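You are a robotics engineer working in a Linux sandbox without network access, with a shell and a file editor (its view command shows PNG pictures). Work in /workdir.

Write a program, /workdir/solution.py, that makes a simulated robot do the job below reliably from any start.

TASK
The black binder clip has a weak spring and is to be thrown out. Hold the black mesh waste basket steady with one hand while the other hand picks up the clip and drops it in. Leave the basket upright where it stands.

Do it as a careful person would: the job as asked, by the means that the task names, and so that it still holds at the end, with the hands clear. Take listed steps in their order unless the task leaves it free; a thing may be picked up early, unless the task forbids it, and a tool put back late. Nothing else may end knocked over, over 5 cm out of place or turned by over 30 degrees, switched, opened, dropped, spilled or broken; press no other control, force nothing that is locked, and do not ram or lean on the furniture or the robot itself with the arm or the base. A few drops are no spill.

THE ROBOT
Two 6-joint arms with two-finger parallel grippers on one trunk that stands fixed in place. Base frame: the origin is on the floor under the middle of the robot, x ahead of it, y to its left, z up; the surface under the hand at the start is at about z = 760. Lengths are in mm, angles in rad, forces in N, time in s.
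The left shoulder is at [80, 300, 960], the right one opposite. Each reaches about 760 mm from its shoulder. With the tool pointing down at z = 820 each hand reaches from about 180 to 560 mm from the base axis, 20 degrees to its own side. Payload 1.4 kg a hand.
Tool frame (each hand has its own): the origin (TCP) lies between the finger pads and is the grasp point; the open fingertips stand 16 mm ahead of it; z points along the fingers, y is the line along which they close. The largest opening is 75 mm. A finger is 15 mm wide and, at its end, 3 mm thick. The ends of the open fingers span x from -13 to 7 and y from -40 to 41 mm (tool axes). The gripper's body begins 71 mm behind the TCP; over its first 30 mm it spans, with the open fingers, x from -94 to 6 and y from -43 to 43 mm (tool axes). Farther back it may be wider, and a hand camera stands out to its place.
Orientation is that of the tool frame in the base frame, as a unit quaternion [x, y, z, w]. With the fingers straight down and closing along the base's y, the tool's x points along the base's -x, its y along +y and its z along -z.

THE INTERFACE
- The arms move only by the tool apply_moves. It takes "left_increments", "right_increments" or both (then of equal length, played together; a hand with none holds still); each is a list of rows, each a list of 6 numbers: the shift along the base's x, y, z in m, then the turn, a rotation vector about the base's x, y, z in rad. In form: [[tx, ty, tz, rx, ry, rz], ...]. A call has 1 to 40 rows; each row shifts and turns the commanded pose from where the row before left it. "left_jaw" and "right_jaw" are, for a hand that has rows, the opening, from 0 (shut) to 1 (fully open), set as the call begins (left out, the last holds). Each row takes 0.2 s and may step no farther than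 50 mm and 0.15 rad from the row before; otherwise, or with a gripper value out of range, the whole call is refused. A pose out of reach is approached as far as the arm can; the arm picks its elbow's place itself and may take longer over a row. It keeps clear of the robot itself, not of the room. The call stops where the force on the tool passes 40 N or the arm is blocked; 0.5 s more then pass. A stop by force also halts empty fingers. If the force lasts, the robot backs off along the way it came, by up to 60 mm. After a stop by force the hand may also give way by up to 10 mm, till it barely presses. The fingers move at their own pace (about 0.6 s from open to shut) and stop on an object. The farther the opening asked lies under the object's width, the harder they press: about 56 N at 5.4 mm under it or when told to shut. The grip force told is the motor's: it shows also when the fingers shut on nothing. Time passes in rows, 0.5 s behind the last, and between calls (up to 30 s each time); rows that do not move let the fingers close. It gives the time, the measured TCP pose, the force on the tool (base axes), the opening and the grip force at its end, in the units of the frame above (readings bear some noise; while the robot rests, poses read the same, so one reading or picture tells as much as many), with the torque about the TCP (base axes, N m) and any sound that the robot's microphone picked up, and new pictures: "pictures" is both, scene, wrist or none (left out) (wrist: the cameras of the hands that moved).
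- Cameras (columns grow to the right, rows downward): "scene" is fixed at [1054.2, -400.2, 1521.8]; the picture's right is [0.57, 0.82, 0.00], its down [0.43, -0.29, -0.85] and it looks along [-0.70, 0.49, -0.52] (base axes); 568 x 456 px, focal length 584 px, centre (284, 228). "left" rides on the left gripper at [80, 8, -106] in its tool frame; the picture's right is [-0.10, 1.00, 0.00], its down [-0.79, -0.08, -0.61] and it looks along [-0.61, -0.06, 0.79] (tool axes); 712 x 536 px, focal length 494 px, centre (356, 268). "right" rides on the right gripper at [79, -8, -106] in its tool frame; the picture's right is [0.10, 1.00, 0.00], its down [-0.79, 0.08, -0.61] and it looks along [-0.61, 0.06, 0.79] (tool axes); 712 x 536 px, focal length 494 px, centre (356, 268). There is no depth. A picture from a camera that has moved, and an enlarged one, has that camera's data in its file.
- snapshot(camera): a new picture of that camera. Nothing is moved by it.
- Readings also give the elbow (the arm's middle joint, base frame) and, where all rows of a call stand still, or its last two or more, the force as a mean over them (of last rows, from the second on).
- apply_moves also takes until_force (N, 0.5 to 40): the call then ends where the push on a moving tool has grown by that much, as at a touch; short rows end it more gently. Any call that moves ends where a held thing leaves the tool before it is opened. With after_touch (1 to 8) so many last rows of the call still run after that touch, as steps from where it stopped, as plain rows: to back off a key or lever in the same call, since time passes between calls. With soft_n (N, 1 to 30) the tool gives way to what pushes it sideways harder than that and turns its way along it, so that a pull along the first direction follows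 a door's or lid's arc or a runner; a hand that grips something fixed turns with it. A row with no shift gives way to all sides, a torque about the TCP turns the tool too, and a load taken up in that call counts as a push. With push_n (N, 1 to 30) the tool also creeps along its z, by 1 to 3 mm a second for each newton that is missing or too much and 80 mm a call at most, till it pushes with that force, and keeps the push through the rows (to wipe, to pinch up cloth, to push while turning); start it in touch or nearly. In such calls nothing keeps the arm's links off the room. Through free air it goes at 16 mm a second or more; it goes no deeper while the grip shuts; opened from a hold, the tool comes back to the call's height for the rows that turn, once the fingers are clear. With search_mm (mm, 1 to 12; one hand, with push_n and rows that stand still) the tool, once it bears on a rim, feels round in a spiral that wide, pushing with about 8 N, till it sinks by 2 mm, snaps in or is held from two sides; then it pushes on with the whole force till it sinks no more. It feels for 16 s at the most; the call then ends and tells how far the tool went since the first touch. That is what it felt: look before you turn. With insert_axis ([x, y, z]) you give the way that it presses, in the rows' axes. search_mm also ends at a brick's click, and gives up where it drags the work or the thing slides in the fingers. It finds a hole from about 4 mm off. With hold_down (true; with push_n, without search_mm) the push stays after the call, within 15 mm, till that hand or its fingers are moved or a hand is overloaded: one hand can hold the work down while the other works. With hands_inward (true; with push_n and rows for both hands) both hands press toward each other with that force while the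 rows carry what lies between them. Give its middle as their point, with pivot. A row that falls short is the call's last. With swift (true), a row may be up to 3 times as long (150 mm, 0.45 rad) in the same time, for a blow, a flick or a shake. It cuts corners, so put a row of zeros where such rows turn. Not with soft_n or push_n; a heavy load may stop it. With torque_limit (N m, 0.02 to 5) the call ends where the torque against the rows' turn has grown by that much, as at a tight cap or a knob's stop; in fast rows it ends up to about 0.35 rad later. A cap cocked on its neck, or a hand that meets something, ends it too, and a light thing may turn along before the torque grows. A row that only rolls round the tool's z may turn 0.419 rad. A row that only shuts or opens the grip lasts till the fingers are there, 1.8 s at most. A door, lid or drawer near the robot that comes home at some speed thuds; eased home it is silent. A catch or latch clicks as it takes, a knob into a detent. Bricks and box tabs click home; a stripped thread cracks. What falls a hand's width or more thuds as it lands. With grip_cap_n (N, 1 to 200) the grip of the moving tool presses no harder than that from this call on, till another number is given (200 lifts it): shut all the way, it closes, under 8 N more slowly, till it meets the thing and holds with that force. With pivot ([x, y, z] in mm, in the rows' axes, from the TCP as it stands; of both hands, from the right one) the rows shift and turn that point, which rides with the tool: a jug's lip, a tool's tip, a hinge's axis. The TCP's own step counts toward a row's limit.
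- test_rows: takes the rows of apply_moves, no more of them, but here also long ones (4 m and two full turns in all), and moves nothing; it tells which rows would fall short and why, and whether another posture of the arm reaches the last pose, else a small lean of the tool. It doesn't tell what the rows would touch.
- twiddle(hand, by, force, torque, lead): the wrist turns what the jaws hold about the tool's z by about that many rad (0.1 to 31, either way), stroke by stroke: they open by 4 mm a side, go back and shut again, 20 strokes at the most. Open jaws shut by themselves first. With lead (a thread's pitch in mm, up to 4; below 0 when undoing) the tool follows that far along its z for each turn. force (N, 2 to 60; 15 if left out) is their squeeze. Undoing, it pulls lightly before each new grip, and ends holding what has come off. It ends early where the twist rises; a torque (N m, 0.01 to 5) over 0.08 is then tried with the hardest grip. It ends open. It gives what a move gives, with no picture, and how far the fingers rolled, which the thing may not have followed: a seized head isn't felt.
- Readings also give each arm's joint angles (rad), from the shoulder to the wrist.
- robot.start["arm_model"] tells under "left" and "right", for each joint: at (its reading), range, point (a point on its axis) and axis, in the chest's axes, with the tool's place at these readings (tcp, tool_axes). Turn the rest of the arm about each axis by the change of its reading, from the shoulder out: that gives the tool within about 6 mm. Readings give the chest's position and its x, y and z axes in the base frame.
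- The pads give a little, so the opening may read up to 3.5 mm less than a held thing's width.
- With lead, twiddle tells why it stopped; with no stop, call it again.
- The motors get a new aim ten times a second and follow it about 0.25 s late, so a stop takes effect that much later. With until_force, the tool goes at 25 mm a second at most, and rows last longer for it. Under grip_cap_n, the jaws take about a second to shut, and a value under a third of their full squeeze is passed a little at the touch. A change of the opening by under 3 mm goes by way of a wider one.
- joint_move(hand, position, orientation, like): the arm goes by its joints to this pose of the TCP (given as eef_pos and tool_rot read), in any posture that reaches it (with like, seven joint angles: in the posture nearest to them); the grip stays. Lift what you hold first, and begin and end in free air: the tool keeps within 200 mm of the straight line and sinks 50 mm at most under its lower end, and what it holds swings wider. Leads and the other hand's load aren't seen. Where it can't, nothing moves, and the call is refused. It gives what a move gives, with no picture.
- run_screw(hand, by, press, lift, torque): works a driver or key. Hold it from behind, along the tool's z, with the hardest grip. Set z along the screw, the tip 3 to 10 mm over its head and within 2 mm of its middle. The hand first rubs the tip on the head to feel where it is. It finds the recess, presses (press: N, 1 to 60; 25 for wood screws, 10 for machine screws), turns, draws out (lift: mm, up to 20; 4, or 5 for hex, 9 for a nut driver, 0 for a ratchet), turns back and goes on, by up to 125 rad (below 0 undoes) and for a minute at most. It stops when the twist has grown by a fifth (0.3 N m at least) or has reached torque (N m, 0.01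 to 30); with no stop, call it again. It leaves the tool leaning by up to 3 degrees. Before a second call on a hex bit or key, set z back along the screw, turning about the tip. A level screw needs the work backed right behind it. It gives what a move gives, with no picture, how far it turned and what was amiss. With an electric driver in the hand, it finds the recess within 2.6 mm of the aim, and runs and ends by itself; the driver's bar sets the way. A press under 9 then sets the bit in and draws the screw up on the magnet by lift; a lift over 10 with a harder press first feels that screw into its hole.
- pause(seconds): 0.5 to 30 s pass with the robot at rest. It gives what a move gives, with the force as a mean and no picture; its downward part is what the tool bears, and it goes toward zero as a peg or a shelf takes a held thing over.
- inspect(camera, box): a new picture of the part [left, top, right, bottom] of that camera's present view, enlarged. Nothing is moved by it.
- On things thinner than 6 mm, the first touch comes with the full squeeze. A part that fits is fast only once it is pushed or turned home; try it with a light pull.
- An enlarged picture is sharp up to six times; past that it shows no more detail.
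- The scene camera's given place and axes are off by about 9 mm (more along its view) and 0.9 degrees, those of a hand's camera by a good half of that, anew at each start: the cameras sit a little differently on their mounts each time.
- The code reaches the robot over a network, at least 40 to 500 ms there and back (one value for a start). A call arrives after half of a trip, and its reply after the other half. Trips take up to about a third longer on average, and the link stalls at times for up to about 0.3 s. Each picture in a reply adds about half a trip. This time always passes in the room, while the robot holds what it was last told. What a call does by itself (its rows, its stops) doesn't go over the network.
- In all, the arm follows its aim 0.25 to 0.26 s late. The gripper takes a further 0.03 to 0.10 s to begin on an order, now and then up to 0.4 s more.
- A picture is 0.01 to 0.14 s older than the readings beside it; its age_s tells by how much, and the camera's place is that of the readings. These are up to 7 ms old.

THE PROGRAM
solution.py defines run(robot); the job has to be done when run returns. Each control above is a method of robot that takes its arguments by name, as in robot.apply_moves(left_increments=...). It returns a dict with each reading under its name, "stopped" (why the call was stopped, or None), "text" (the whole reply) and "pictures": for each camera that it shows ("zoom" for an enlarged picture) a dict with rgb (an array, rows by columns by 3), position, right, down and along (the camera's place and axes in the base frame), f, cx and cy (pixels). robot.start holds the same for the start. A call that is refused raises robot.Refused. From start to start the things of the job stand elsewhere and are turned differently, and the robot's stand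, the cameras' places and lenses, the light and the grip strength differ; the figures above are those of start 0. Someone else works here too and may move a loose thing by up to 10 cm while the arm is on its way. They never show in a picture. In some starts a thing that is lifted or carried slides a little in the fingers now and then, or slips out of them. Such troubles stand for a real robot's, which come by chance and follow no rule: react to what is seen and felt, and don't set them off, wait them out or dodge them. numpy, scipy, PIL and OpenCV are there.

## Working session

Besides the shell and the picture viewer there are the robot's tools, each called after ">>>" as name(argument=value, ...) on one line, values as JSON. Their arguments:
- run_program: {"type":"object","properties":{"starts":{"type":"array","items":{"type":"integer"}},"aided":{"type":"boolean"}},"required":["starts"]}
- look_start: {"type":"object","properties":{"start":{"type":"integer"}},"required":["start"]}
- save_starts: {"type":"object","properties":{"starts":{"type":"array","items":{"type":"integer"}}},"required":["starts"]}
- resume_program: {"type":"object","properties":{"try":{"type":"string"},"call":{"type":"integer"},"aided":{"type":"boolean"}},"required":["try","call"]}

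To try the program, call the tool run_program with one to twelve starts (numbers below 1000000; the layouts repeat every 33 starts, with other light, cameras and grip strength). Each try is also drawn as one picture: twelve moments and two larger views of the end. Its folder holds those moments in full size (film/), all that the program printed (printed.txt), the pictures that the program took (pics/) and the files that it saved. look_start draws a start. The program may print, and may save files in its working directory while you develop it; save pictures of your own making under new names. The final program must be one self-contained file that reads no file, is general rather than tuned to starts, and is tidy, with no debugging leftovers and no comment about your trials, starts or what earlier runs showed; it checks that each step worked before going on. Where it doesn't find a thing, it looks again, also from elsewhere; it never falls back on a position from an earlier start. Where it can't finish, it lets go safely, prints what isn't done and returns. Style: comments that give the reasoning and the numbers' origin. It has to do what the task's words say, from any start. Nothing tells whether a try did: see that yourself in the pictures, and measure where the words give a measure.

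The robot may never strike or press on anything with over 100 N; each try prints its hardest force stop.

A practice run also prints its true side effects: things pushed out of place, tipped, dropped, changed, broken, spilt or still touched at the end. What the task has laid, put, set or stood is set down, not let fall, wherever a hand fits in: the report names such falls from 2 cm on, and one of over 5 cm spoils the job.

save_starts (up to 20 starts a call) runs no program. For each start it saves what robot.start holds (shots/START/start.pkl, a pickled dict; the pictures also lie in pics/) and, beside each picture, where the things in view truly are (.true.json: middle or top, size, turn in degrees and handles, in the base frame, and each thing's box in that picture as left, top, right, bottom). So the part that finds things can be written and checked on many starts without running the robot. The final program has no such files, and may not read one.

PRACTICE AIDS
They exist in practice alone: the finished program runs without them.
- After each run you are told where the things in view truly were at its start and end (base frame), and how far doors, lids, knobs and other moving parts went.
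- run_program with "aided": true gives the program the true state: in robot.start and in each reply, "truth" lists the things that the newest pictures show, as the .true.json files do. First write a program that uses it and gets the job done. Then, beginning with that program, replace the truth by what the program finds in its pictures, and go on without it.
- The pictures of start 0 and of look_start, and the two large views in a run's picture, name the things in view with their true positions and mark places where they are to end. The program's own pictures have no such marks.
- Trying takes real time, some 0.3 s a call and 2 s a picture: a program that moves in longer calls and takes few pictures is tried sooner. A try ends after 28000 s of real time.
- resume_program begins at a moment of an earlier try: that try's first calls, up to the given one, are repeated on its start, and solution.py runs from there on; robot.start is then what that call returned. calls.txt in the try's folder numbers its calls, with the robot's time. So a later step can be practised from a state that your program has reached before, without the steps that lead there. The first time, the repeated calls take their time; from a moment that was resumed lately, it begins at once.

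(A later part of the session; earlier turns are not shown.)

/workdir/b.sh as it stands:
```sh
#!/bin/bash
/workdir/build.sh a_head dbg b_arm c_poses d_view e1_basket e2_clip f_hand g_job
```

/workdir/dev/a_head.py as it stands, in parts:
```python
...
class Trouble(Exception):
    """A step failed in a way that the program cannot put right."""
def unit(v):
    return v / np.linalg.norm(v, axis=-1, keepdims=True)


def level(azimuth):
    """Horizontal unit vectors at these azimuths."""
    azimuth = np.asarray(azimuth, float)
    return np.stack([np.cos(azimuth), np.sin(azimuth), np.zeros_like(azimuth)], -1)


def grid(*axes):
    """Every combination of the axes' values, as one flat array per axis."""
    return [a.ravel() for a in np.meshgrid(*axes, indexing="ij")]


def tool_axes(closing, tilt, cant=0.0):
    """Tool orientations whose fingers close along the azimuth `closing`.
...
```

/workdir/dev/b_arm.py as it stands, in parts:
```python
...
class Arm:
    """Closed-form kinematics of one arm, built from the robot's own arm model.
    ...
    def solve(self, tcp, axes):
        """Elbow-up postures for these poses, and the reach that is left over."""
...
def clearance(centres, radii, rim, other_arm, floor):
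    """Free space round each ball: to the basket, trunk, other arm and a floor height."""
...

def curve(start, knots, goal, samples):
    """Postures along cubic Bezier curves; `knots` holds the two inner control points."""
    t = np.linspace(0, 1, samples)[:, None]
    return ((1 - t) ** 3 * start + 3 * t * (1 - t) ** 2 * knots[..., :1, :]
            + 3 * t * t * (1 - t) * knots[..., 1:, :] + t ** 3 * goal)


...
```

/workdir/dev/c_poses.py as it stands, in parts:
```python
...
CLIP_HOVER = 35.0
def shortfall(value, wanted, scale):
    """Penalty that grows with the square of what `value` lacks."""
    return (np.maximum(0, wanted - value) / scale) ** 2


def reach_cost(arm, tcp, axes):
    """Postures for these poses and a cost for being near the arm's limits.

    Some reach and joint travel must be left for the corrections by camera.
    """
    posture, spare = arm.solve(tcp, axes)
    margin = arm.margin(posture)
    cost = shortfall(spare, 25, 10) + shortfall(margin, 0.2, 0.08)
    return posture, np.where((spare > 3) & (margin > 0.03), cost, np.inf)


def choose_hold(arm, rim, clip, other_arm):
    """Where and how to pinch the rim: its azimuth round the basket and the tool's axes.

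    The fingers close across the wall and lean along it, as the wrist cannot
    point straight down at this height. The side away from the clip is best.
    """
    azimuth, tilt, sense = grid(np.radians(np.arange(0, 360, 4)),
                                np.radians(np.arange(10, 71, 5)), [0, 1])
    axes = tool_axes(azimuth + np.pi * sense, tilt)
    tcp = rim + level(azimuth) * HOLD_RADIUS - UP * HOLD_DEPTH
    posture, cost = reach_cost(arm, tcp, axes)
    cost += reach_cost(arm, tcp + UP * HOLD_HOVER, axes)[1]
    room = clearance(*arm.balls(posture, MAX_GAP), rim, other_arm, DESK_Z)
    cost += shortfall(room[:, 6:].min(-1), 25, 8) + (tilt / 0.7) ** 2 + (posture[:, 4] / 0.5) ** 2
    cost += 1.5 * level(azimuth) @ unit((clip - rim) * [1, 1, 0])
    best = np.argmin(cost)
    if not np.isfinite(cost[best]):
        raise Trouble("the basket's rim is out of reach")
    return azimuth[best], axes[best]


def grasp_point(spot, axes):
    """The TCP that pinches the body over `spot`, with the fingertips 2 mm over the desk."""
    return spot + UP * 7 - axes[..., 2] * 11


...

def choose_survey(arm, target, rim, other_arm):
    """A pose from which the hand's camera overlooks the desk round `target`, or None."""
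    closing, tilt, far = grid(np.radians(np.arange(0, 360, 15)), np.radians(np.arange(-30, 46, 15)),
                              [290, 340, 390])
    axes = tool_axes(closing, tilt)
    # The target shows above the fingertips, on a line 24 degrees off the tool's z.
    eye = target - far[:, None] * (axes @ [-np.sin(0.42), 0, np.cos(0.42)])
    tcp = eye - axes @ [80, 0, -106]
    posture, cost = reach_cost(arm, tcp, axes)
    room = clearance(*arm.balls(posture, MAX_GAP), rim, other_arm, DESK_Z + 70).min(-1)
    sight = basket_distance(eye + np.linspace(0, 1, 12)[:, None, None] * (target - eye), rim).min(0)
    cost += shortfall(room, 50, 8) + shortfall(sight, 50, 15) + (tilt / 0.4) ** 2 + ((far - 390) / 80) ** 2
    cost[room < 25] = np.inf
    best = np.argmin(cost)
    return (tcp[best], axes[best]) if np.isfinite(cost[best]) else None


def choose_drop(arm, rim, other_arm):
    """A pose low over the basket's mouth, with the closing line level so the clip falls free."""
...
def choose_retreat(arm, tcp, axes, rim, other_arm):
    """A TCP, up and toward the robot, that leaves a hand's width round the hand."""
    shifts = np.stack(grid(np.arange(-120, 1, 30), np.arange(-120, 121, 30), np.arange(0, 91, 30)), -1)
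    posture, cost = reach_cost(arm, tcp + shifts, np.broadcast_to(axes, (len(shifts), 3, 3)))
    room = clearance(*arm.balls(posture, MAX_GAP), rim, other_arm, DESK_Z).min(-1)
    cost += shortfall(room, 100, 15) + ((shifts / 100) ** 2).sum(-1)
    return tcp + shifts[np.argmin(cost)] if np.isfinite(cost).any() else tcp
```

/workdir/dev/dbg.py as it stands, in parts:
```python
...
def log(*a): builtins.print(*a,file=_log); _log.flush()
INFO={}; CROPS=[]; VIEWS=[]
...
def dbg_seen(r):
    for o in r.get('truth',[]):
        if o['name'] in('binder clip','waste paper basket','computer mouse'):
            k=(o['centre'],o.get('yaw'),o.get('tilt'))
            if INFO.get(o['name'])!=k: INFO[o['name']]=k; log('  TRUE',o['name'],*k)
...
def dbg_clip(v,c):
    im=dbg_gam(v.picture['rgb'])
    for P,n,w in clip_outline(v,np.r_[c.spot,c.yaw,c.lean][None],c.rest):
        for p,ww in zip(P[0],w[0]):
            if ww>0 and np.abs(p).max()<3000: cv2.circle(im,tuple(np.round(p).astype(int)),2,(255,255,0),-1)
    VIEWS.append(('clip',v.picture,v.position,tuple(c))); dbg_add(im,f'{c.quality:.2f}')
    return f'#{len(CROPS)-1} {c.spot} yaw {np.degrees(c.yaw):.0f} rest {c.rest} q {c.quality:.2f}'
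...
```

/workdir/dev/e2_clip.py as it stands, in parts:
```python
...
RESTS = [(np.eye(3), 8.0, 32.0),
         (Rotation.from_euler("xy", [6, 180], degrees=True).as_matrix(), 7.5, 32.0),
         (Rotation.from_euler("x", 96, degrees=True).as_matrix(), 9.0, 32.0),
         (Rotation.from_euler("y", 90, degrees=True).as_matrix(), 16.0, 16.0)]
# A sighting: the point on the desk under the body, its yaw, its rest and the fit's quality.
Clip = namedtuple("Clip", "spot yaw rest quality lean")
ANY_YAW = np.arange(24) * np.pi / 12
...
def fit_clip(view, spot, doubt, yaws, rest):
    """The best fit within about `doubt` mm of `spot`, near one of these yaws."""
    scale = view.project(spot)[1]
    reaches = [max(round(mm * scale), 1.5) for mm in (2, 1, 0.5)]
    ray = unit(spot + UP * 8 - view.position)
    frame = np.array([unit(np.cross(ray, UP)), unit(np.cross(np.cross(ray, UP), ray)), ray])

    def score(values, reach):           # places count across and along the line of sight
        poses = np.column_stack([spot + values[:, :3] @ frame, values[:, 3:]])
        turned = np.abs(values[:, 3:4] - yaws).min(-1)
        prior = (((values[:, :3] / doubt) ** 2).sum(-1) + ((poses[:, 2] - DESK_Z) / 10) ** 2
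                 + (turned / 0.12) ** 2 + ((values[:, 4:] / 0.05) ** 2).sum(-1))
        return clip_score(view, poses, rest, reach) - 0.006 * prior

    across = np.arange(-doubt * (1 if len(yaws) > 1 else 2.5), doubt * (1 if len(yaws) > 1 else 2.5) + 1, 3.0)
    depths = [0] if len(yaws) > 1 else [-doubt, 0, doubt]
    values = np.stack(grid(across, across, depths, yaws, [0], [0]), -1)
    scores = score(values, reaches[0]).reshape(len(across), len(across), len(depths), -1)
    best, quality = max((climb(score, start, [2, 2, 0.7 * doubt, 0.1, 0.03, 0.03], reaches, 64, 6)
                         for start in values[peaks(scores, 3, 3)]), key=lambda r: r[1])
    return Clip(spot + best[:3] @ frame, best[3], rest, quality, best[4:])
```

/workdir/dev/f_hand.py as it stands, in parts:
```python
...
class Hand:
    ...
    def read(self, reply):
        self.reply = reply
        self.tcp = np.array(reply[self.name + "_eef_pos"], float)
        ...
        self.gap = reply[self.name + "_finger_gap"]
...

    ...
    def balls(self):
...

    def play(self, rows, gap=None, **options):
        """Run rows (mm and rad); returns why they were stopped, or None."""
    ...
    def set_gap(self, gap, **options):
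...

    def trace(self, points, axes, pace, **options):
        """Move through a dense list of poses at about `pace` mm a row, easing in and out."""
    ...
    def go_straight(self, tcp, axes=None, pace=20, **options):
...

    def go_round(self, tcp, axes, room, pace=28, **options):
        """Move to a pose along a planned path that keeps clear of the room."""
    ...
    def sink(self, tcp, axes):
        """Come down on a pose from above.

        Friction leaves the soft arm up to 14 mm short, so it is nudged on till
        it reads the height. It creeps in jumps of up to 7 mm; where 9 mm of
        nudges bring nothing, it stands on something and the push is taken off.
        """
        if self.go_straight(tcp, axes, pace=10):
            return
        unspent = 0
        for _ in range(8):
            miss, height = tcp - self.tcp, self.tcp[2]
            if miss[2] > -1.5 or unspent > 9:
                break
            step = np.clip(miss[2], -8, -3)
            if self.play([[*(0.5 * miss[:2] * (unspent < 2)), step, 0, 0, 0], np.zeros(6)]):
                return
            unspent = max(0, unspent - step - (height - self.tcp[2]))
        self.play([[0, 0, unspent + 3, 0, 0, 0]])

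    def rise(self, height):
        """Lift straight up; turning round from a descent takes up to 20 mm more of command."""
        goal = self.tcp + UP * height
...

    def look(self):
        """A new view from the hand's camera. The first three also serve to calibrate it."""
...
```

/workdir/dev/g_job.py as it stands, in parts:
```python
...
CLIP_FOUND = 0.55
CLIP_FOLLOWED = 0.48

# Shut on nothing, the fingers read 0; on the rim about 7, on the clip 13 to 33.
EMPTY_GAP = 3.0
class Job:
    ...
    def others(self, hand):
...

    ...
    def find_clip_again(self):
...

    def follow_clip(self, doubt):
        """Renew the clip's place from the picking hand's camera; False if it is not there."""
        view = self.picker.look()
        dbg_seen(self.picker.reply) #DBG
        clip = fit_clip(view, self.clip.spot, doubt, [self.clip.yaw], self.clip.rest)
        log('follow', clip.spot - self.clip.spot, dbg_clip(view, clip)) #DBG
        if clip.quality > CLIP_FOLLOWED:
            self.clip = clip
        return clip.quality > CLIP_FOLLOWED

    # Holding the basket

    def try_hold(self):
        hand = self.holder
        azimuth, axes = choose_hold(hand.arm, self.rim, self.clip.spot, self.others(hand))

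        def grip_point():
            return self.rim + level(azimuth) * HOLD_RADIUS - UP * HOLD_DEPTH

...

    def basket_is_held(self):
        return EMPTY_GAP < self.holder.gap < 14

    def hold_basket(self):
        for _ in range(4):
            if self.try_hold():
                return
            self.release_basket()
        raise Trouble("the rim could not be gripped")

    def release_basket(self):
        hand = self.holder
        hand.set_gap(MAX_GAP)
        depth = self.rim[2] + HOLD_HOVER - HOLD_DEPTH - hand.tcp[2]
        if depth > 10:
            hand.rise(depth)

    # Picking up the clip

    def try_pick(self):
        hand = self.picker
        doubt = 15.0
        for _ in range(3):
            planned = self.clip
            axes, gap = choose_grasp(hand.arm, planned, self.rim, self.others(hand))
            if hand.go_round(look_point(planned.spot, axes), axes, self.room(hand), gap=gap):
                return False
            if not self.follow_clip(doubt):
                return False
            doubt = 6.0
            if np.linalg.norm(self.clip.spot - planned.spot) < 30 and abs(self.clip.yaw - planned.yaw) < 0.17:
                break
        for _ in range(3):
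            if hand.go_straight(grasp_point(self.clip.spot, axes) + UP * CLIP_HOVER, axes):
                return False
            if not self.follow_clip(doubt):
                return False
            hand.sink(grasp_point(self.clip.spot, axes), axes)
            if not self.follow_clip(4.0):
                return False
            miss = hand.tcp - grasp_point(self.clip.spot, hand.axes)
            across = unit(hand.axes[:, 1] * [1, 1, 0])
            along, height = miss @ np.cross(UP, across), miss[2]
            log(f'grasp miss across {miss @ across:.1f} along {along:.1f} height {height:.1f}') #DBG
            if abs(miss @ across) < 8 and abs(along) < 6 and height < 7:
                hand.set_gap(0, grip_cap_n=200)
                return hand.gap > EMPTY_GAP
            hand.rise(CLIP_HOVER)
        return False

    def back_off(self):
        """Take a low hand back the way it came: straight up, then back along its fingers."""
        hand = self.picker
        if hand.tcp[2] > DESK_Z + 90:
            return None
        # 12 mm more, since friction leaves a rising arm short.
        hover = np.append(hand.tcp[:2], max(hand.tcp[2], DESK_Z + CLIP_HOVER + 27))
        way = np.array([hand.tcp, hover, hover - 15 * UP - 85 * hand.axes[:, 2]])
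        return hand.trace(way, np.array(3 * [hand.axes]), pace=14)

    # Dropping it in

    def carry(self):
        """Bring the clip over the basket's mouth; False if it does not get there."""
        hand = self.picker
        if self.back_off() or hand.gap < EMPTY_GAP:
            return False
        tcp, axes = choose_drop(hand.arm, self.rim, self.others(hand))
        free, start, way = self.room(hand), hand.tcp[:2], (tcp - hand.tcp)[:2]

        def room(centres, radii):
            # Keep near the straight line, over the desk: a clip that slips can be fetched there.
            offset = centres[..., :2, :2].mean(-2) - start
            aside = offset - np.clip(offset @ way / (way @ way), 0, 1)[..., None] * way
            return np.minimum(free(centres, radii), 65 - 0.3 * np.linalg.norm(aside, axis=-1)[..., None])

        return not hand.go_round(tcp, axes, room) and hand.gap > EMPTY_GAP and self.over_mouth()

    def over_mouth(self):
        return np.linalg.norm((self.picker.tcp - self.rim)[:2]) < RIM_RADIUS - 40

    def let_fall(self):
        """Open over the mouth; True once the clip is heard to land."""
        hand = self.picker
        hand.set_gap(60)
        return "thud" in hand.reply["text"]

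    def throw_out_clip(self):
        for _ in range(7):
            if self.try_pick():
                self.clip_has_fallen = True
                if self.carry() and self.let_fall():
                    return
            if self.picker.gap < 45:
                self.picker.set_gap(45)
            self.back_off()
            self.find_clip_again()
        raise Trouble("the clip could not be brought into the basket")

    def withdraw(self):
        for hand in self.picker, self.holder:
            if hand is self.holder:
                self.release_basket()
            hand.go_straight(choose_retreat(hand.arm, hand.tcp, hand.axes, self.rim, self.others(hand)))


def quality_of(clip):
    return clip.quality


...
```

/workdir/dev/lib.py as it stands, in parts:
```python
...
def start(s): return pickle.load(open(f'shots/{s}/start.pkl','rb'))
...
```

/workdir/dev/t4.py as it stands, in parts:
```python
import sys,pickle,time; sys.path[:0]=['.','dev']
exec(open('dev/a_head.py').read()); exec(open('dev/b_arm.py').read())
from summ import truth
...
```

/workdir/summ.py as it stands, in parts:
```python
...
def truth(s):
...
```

>>> resume_program(try="008_start26", call=34)

```text
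start 26: the program ran to its end; ended at 69 s after 3 calls; force stops 0; side effects: mouse mat is still touched; bin is still touched; picture: runs/010_start26/film.png
truly, at the start (base frame, mm): waste paper basket middle [648.0, -31.0, 908.0], turned -135.0 degrees; binder clip middle [704.0, 220.0, 771.0], turned 26.0 degrees; console power button middle [694.0, -336.0, 790.0], slid to -0.0 (shut 0.0, open 1.0); track nine pan knob middle [633.0, 417.0, 678.0], turned to 135.0 degrees (shut 0.0, open 270.0); track six pan knob middle [656.0, 393.0, 678.0], turned to 135.0 degrees (shut 0.0, open 270.0); top c piano key middle [568.0, 494.0, 645.0], turned to -0.0 degrees (shut 0.0, open 3.0); track three pan knob middle [679.0, 369.0, 678.0], turned to 135.0 degrees (shut 0.0, open 270.0); track five pan knob middle [679.0, 415.0, 678.0], turned to 135.0 degrees (shut 0.0, open 270.0); high b piano key middle [577.0, 515.0, 645.0], turned to -0.0 degrees (shut 0.0, open 3.0); console eject button middle [754.0, -272.0, 790.0], slid to -0.0 (shut 0.0, open 1.0); high a sharp piano key middle [611.0, 496.0, 652.0], turned to -0.0 degrees (shut 0.0, open 3.0); track two pan knob middle [701.0, 391.0, 678.0], turned to 135.0 degrees (shut 0.0, open 270.0); tempo dial middle [737.0, -439.0, 991.0], turned to 135.0 degrees (shut 0.0, open 270.0); high a piano key middle [595.0, 532.0, 645.0], turned to -0.0 degrees (shut 0.0, open 3.0); high g sharp piano key middle [629.0, 514.0, 652.0], turned to -0.0 degrees (shut 0.0, open 3.0); track one pan knob middle [724.0, 412.0, 678.0], turned to 135.0 degrees (shut 0.0, open 270.0)
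truly, at the end (base frame, mm): waste paper basket middle [644.0, -33.0, 908.0], turned -134.0 degrees; binder clip middle [703.0, 220.0, 771.0], turned 26.0 degrees; computer mouse middle [755.0, 108.0, 784.0], turned -122.0 degrees; keyboard page down key middle [832.0, 249.0, 783.0], slid to -0.0 (shut 0.0, open 3.0); keyboard page up key middle [845.0, 235.0, 784.0], slid to -0.0 (shut 0.0, open 3.0); left mouse button middle [792.0, 98.0, 788.0], slid to -0.0 (shut 0.0, open 1.0); keyboard end key middle [846.0, 262.0, 783.0], slid to -0.0 (shut 0.0, open 3.0); keyboard pause key middle [861.0, 218.0, 787.0], slid to -0.0 (shut 0.0, open 3.0); right mouse button middle [778.0, 75.0, 788.0], slid to -0.0 (shut 0.0, open 1.0); keyboard home key middle [859.0, 248.0, 784.0], slid to -0.0 (shut 0.0, open 3.0); keyboard scroll key middle [875.0, 231.0, 787.0], slid to -0.0 (shut 0.0, open 3.0); keyboard insert key middle [873.0, 261.0, 784.0], slid to -0.0 (shut 0.0, open 3.0); mouse mat middle [694.0, 37.0, 761.0], turned -137.0 degrees; keyboard print key middle [889.0, 244.0, 787.0], slid to -0.0 (shut 0.0, open 3.0); keyboard f twelve key middle [906.0, 260.0, 787.0], slid to -0.0 (shut 0.0, open 3.0); drum click button middle [812.0, -322.0, 967.0], slid to -0.0 (shut 0.0, open 1.0)
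truly, parts that move: console power button slides from 0 (shut) to 1 (open) mm: -0 at the start, -0 to -0 on the way, -0 at the end; track nine pan knob turns from 0 (shut) to 270 (open) degrees: 135 at the start, 135 to 135 on the way, 135 at the end; track six pan knob turns from 0 (shut) to 270 (open) degrees: 135 at the start, 135 to 135 on the way, 135 at the end; top c piano key turns from 0 (shut) to 3 (open) degrees: -0 at the start, -0 to -0 on the way, -0 at the end; track three pan knob turns from 0 (shut) to 270 (open) degrees: 135 at the start, 135 to 135 on the way, 135 at the end; track five pan knob turns from 0 (shut) to 270 (open) degrees: 135 at the start, 135 to 135 on the way, 135 at the end; high b piano key turns from 0 (shut) to 3 (open) degrees: -0 at the start, -0 to -0 on the way, -0 at the end; console eject button slides from 0 (shut) to 1 (open) mm: -0 at the start, -0 to -0 on the way, -0 at the end
[720.4, 204.3, 784.5] [0.351, 0.83, -0.096, 0.423]
[308.77103827 390.78938502]
```

```bash
cd /workdir && ls runs/010_start26/pics && python3 -c "
import cv2,numpy as np,glob
a=[cv2.resize(cv2.imread(glob.glob('runs/010_start26/pics/*'+n+'.png')[-1]),(712,570)) for n in ('zoom','left')]
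g=lambda im:np.clip((im/255.)**0.65*255,0,255).astype(np.uint8)
cv2.imwrite('pics/m.png',g(np.hstack(a)))"
```

```text
046_scene.json
046_scene.png
047_zoom.json
047_zoom.png
048_left.json
048_left.png
```

View /workdir/pics/m.png

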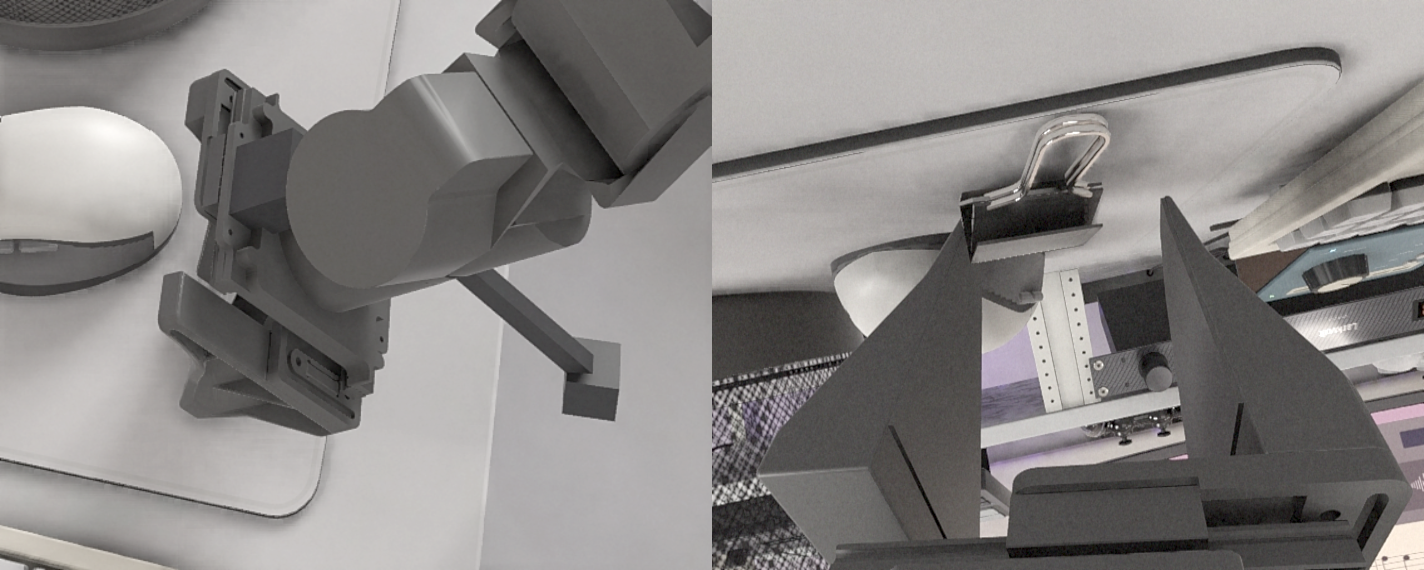

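```bash
cd /workdir && cp -r dev dev_008 && python3 - <<'E'
import re
def sub(f,a,b):
    s=open(f).read(); assert s.count(a)==1,(f,a,s.count(a)); open(f,'w').write(s.replace(a,b))
f='dev/c_poses.py'
s=open(f).read()
i,j=s.index('def reach_cost'),s.index('def choose_hold')
s=s[:i]+'''def reach_cost(arm, tcp, axes):
    """Postures for these poses and a cost for being near the arm's limits.

    Some reach and joint travel must be left for the corrections by camera, and
    in the last few mm of its reach the elbow is too straight to hold the hand.
    """
    posture, spare = arm.solve(tcp, axes)
    margin = arm.margin(posture)
    cost = shortfall(spare, 25, 10) + shortfall(spare, 15, 3) + shortfall(margin, 0.2, 0.08)
    return posture, np.where((spare > 6) & (margin > 0.03), cost, np.inf)


'''+s[j:]
i,j=s.index('def grasp_point'),s.index('def choose_survey')
s=s[:i]+'''def grasp_point(spot, axes, gap):
    """The TCP that pinches the body over `spot`, with the lowest fingertip 1 mm over the desk.

    The ends of the fingers stand 16 mm ahead of the TCP and span x = -4.4 to 6.7.
    The pinch is centred 5 mm behind them.
    """
    x, y, z = np.moveaxis(axes[..., 2, :], -1, 0)
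    lowest = np.minimum(-4.4 * x, 6.7 * x) - np.abs(y) * gap / 2 + 16 * z
    return spot - 11 * axes[..., 2] * [1, 1, 0] + UP * (1 - lowest)[..., None]


def look_point(grasp, axes):
    """A TCP some 100 mm short of the grasp from which the hand's camera sees the clip."""
    return grasp + UP * 20 - axes[..., 2] * 85


def choose_grasp(arm, present_axes, clip, rim, other_arm):
    """Tool axes and opening for pinching the clip across its two ends.

    Far from the shoulder the tool has to lean, and may have to close askew;
    the light clip then turns square as the fingers meet it.
    """
    skew, sense, tilt, cant = grid(np.radians(np.arange(-35, 36, 5)), [0, 1],
                                   np.radians(np.arange(-39, 55, 3)),
                                   np.radians(np.arange(-15, 16, 3)))
    axes = tool_axes(clip.yaw + skew + np.pi * sense, tilt, cant)
    # The body is 22 mm long; 11 mm spare at each side take up the arm's lag.
    gaps = RESTS[clip.rest][2] * np.cos(skew) + 22 * np.abs(np.sin(skew)) + 22
    cost = (skew / 0.25) ** 2 + (cant / 0.11) ** 2 + (tilt / 0.6) ** 2
    cost -= 0.5 * axes[..., 1] @ present_axes[:, 1]          # of two equal ways, the nearer
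    grasp = grasp_point(clip.spot, axes, gaps)
    for tcp in look_point(grasp, axes), grasp + UP * CLIP_HOVER, grasp:
        posture, strain = reach_cost(arm, tcp, axes)
        centres, radii = arm.balls(posture, 60)
        room = clearance(centres, radii, rim, other_arm, -np.inf).min(-1)
        cost += 0.5 * (strain + shortfall(room, 35, 8))
        cost[room < 4] = np.inf
    height = (centres[..., 2] - radii - clip.spot[2])[:, 6:].min(-1)
    cost += shortfall(height, 35, 20) + shortfall(height, 8, 4)
    cost[height < -4] = np.inf                               # the balls are 4 mm oversize
    best = np.argmin(cost)
    log('grasp', np.degrees([skew[best],tilt[best],cant[best]]), f'room {room[best]:.0f} height {height[best]:.0f} spare {arm.solve(grasp[best],axes[best])[1]:.0f} cost {cost[best]:.1f}') #DBG
    if not np.isfinite(cost[best]):
        raise Trouble("the clip lies where the hand cannot reach it")
    return axes[best], gaps[best]


'''+s[j:]
open(f,'w').write(s)

f='dev/e2_clip.py'
sub(f,'''    across = np.arange(-doubt * (1 if len(yaws) > 1 else 2.5), doubt * (1 if len(yaws) > 1 else 2.5) + 1, 3.0)
    depths = [0] if len(yaws) > 1 else [-doubt, 0, doubt]
''','''    # With the yaw known, there is time for a wider search.
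    span, depths = (doubt, [0]) if len(yaws) > 1 else (2.5 * doubt, [-doubt, 0, doubt])
    across = np.arange(-span, span + 1, 3.0)
''')
sub(f,'''    return Clip(spot + best[:3] @ frame, best[3], rest, quality, best[4:])''','''    INFO['clip lean'] = best[4:] #DBG
    return Clip(spot + best[:3] @ frame, best[3], rest, quality)''')
sub(f,'"spot yaw rest quality lean"','"spot yaw rest quality"')
sub('dev/dbg.py','c.yaw,c.lean]',"c.yaw,INFO['clip lean']]")

f='dev/f_hand.py'
sub(f,'''        unspent = 0
        for _ in range(8):
            miss, height = tcp - self.tcp, self.tcp[2]
            if miss[2] > -1.5 or unspent > 9:
                break
            step = np.clip(miss[2], -8, -3)
            if self.play([[*(0.5 * miss[:2] * (unspent < 2)), step, 0, 0, 0], np.zeros(6)]):
                return
            unspent = max(0, unspent - step - (height - self.tcp[2]))
        self.play([[0, 0, unspent + 3, 0, 0, 0]])
''','''        unspent = 0
        for _ in range(8):
            miss, height = tcp - self.tcp, self.tcp[2]
            if miss[2] > -1.5 or unspent > 9:
                break
            step = np.clip(miss[2], -8, -3)
            aside = np.clip(miss[:2] / 2, -5, 5) * (unspent < 2)
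            if self.play([[*aside, step, 0, 0, 0], np.zeros(6)]):
                return
            unspent = max(0, unspent - step - (height - self.tcp[2]))
        if unspent > 1:
            self.play([[0, 0, unspent, 0, 0, 0]])
''')

f='dev/g_job.py'
s=open(f).read()
i,j=s.index('    def follow_clip'),s.index('    # Holding the basket')
s=s[:i]+'''    def follow_clip(self, doubt, least_quality=CLIP_FOLLOWED):
        """Renew the clip's place from the picking hand's camera; False if it is not there."""
        view = self.picker.look()
        dbg_seen(self.picker.reply) #DBG
        clip = fit_clip(view, self.clip.spot, doubt, [self.clip.yaw], self.clip.rest)
        log('follow', clip.spot - self.clip.spot, dbg_clip(view, clip)) #DBG
        if clip.quality > least_quality:
            self.clip = clip
        return clip.quality > least_quality

'''+s[j:]
i,j=s.index('    def basket_is_held'),s.index('    def release_basket')
s=s[:i]+'''    def basket_is_held(self):
        return EMPTY_GAP < self.holder.gap < 14

    def hold_basket(self):
        for _ in range(4):
            if self.try_hold():
                return
            self.release_basket()
        raise Trouble("the rim could not be gripped")

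    def keep_hold(self):
        """Every reply tells of both hands: take the rim again if it has been lost."""
        self.holder.read(self.picker.reply)
        if not self.basket_is_held():
            self.release_basket()
            self.hold_basket()

'''+s[j:]
i=s.index('    # Picking up the clip')
s=s[:i]+'''    # Picking up the clip

    def plan_grasp(self):
        hand = self.picker
        return choose_grasp(hand.arm, hand.axes, self.clip, self.rim, self.others(hand))

    def face_clip(self):
        """Bring the hand's camera before the clip. Returns the grasp, or None if the clip is gone."""
        hand = self.picker
        axes, gap = self.plan_grasp()
        for doubt in 15, 8, 8:
            expected = self.clip.spot
            tcp = look_point(grasp_point(expected, axes, gap), axes)
            if hand.go_round(tcp, axes, self.room(hand), gap=gap) or not self.follow_clip(doubt):
                return None
            axes, gap = self.plan_grasp()
            turn = Rotation.from_matrix(axes @ hand.axes.T).magnitude()
            if np.linalg.norm(self.clip.spot - expected) < 35 and turn < 0.3:
                return axes, gap
        return None

    def try_pick(self):
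        """Pinch the clip's body, once the camera shows it between the fingers."""
        hand = self.picker
        grasp = self.face_clip()
        if not grasp:
            return False
        axes, gap = grasp
        for _ in range(3):
            hover = grasp_point(self.clip.spot, axes, gap) + UP * CLIP_HOVER
            if hand.go_straight(hover, axes, gap=gap) or not self.follow_clip(6):
                return False
            hand.sink(grasp_point(self.clip.spot, axes, gap), axes)
            if not self.follow_clip(4, CLIP_GLIMPSED):
                return False
            miss = hand.tcp - grasp_point(self.clip.spot, hand.axes, gap)
            across = unit(hand.axes[:, 1] * [1, 1, 0])
            log(f'grasp miss across {miss @ across:.1f} along {miss @ np.cross(UP, across):.1f} height {miss[2]:.1f}') #DBG
            # A finger that stands on the body is 15 mm too high.
            if abs(miss @ across) < 12 and abs(miss @ np.cross(UP, across)) < 7 and miss[2] < 9:
                return self.pinch()
            hand.rise(CLIP_HOVER)
        return False

    def pinch(self):
        """Shut the picking hand with its full force; True if something is in it."""
        self.picker.set_gap(0, grip_cap_n=200)
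        return self.picker.gap > EMPTY_GAP

    def back_off(self):
        """Take a low hand back the way it came: straight up, then back along its fingers."""
        hand = self.picker
        if hand.tcp[2] < DESK_Z + 90:
            # 12 mm more, since friction leaves a rising arm short.
            hover = np.append(hand.tcp[:2], max(hand.tcp[2], DESK_Z + CLIP_HOVER + 27))
            way = np.array([hand.tcp, hover, hover - 15 * UP - 85 * hand.axes[:, 2]])
            hand.trace(way, np.array(3 * [hand.axes]), pace=14)

    # Dropping it in

    def carry(self):
        """Bring the clip over the basket's mouth; False if it slips out on the way."""
        hand = self.picker
        picked = hand.tcp, hand.axes
        self.back_off()
        for _ in range(3):
            if not self.pinch():
                return False
            self.keep_hold()
            tcp, axes = choose_drop(hand.arm, self.rim, self.others(hand))
            stopped = hand.go_round(tcp, axes, near_line(self.room(hand), hand.tcp, tcp))
            if not stopped and self.over_mouth():
                return self.pinch()
        if self.pinch():
            hand.go_round(look_point(*picked), picked[1], self.room(hand))
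            hand.go_straight(picked[0] + UP * CLIP_HOVER, picked[1])
            hand.sink(*picked)
            raise Trouble("the way to the basket is blocked")
        return False

    def over_mouth(self):
        return np.linalg.norm((self.picker.tcp - self.rim)[:2]) < RIM_RADIUS - 40

    def let_fall(self):
        """Open over the mouth; True once the clip is heard to land. A roll frees it if it hangs."""
        hand = self.picker
        roll = np.append([0, 0, 0], 0.12 * hand.axes[:, 2])
        for rows in np.zeros((4, 6)), [roll, -roll, -roll, roll, 0 * roll]:
            hand.play(rows, MAX_GAP)
            if "thud" in hand.reply["text"]:
                return True
        return False

    def throw_out_clip(self):
        for _ in range(7):
            if self.try_pick():
                self.clip_has_fallen = True
                if self.carry():
                    self.keep_hold()
                    if self.let_fall():
                        return
            if self.picker.gap < 45:
                self.picker.set_gap(45)
            self.back_off()
            self.find_clip_again()
        raise Trouble("the clip could not be brought into the basket")

    def withdraw(self):
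        if self.picker.gap < 45:
            self.picker.set_gap(45)
        self.back_off()
        for hand in self.picker, self.holder:
            if hand is self.holder:
                self.release_basket()
            hand.go_straight(choose_retreat(hand.arm, hand.tcp, hand.axes, self.rim, self.others(hand)))


'''+s[s.index('def quality_of'):]
s=s.replace('''CLIP_FOLLOWED = 0.48
''','''CLIP_FOLLOWED = 0.45
CLIP_GLIMPSED = 0.33         # from desk level, partly behind a finger; the bare desk scores under 0.2
''')
open(f,'w').write(s)

sub('dev/b_arm.py','''def curve(start''','''def near_line(room, start, goal):
    """Narrow a measure of room to a lane along the line from start to goal, seen from above.

    That line stays over the desk, where a clip that slips can be fetched again.
    """
    way = (goal - start)[:2]

    def lane(centres, radii):
        offset = centres[..., :2, :2].mean(-2) - start[:2]
        aside = offset - np.clip(offset @ way / (way @ way + 1), 0, 1)[..., None] * way
        return np.minimum(room(centres, radii), 65 - 0.3 * np.linalg.norm(aside, axis=-1)[..., None])

    return lane


def curve(start''')
E
./b.sh && cat > dev/t19.py <<'E'
exec(open('dev/lib.py').read())
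import json
for k in range(33):
    s=start(k); A={n:Arm(s['arm_model'][n],np.array(s['chest position'])) for n in('left','right')}
    T=truth(k); B,C=T['waste paper basket'],T['binder clip']
    rim=np.array(B['centre'][:2]+[RIM_Z]); yaw=np.radians(C['yaw']); spot=np.array(C['centre'][:2]+[DESK_Z])-15*level(yaw+np.pi/2)
    ax0=Rotation.from_quat(s['left_tool_rot']).as_matrix()
    L=A['left'].balls(A['left'].solve(np.array(s['left_eef_pos']),ax0)[0],75)
    az,ax=choose_hold(A['right'],rim,spot,L); R=A['right'].balls(A['right'].solve(rim+level(az)*126-UP*10,ax)[0],7)
    for d in (0,20) if spot[0]>600 else (0,):
        print(k,d,spot,end=' ')
        t=time.time()
        try: choose_grasp(A['left'],ax0,Clip(spot+[d,0,0],yaw,0,1),rim,R)
        except Trouble as e: print(e)
print(time.time()-t)
E
cat summ.py | head -20; python3 dev/t19.py
```

```text
import json,pickle,glob,sys,numpy as np
def truth(s):
    T={}
    for c in ['scene','left','right']:
        t=json.load(open(f'shots/{s}/pics/000_{c}.true.json'))['things']
        for o in t: T.setdefault(o['name'],o)
    return T
if __name__=='__main__':
  for s in sorted(int(p.split('/')[1]) for p in glob.glob('shots/*')):
    d=pickle.load(open(f'shots/{s}/start.pkl','rb'))
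    T=truth(s)
    b=T['waste paper basket'];c=T['binder clip'];m=T.get('computer mouse',{})
    print(s,'L',np.round(d['left_eef_pos']).astype(int),'R',np.round(d['right_eef_pos']).astype(int),'B',b['centre'][:2],b['yaw'],'C',c['centre'],c['yaw'],'d',round(np.hypot(*(np.array(b['centre'][:2])-c['centre'][:2]))),'M',m.get('centre'),m.get('size'),m.get('yaw'))
0 0 [639.2 163.8 763. ] grasp [-15.  33.  -6.] room 57 height 47 spare 21 cost 3.2
0 20 [639.2 163.8 763. ] grasp [-15.  36.  -9.] room 54 height 40 spare 19 cost 4.6
1 0 [553.4  93.6 763. ] grasp [ 0. 18.  0.] room 110 height 75 spare 30 cost -0.1
2 0 [554.6 136.5 763. ] grasp [-5. 15. -3.] room 50 height 75 spare 33 cost 0.4
3 0 [395.7 331.1 763. ] grasp [0. 0. 0.] room 47 height 71 spare 183 cost -0.0
4 0 [550.6  98.8 763. ] grasp [ 0. 18.  0.] room 99 height 75 spare 35 cost -0.1
5 0 [610.5 195.4 763. ] grasp [-5. 21. -6.] room 37 height 74 spare 25 cost 1.3
5 20 [610.5 195.4 763. ] grasp [-15.  27.  -6.] room 50 height 61 spare 29 cost 2.7
6 0 [648.4 188.6 763. ] grasp [ 0. 36.  0.] room 125 height 37 spare 27 cost 0.8
6 20 [648.4 188.6 763. ] grasp [ 5. 39.  0.] room 126 height 29 spare 23 cost 1.3
7 0 [503.1  22.1 763. ] grasp [ 5. -9. -3.] room 67 height 59 spare 41 cost 0.3
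8 0 [473. 140. 763.] grasp [0. 3. 0.] room 65 height 72 spare 60 cost -0.5
9 0 [437.1 -43.6 763. ] grasp [ 0.  6. -6.] room 53 height 73 spare 37 cost 0.5
10 0 [463.3  41.1 763. ] grasp [  5. -21.   0.] room 36 height 40 spare 54 cost 0.3
11 0 [556.7  66.2 763. ] grasp [-5. 21. -6.] room 49 height 74 spare 30 cost 1.1
12 0 [577.4 185.6 763. ] grasp [ 0. 18.  0.] room 108 height 75 spare 32 cost -0.1
13 0 [641.4  51.6 763. ] grasp [ 5. 39.  3.] room 121 height 30 spare 25 cost 1.4
13 20 [641.4  51.6 763. ] grasp [ 0. 45.  3.] room 131 height 15 spare 25 cost 2.6
14 0 [608.8 213.8 763. ] grasp [ 0. 27.  0.] room 79 height 58 spare 31 cost 0.3
14 20 [608.8 213.8 763. ] grasp [ 0. 33.  0.] room 90 height 44 spare 30 cost 0.6
15 0 [609.  183.4 763. ] grasp [ 0. 27.  0.] room 67 height 58 spare 34 cost 0.2
15 20 [609.  183.4 763. ] grasp [ 0. 30.  0.] room 65 height 51 spare 26 cost 0.4
16 0 [511.4 215.4 763. ] grasp [0. 3. 0.] room 44 height 72 spare 54 cost -0.3
17 0 [579.4  42.6 763. ] grasp [ 0. 30.  0.] room 120 height 51 spare 36 cost 0.4
18 0 [541.7  49.1 763. ] grasp [-5. 18. -3.] room 51 height 75 spare 23 cost 0.7
19 0 [508.4  48.6 763. ] grasp [ 0. 15.  0.] room 108 height 75 spare 39 cost -0.2
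20 0 [490.   -2.2 763. ] grasp [-10.   9.  -6.] room 37 height 74 spare 29 cost 1.4
21 0 [541.4 151.6 763. ] grasp [ 0. 12.  0.] room 105 height 75 spare 36 cost -0.2
22 0 [507.7 -50.1 763. ] grasp [ 15. -18.  -6.] room 56 height 45 spare 27 cost 2.2
23 0 [487.4 134.6 763. ] grasp [0. 3. 0.] room 100 height 72 spare 45 cost -0.3
24 0 [684.4 224.6 763. ] grasp [ 5. 42.  3.] room 123 height 23 spare 26 cost 1.9
24 20 [684.4 224.6 763. ] grasp [10. 45.  3.] room 123 height 15 spare 21 cost 3.3
25 0 [644.2  32.  763. ] grasp [-15.  42.  -9.] room 39 height 25 spare 21 cost 4.8
25 20 [644.2  32.  763. ] grasp [-20.  48.  -6.] room 38 height 9 spare 20 cost 6.4
26 0 [710.6 206.5 763. ] grasp [20. 48.  6.] room 80 height 9 spare 19 cost 6.8
26 20 [710.6 206.5 763. ] grasp [25. 48. 12.] room 72 height 11 spare 16 cost 10.8
27 0 [594.9 187.2 763. ] grasp [-10.  -9.   6.] room 59 height 59 spare 30 cost 1.9
28 0 [542.5  17.6 763. ] grasp [-10.  24.  -6.] room 53 height 67 spare 26 cost 1.8
29 0 [574.4 115.6 763. ] grasp [ 0. 21.  0.] room 112 height 71 spare 30 cost 0.0
30 0 [506.4  12.4 763. ] grasp [ 0. 21. -3.] room 60 height 73 spare 32 cost 0.3
31 0 [552.4 140.6 763. ] grasp [ 0. 15.  0.] room 108 height 75 spare 34 cost -0.2
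32 0 [544.4 148.6 763. ] grasp [ 0. 12.  0.] room 106 height 75 spare 33 cost -0.2
0.35425519943237305
```

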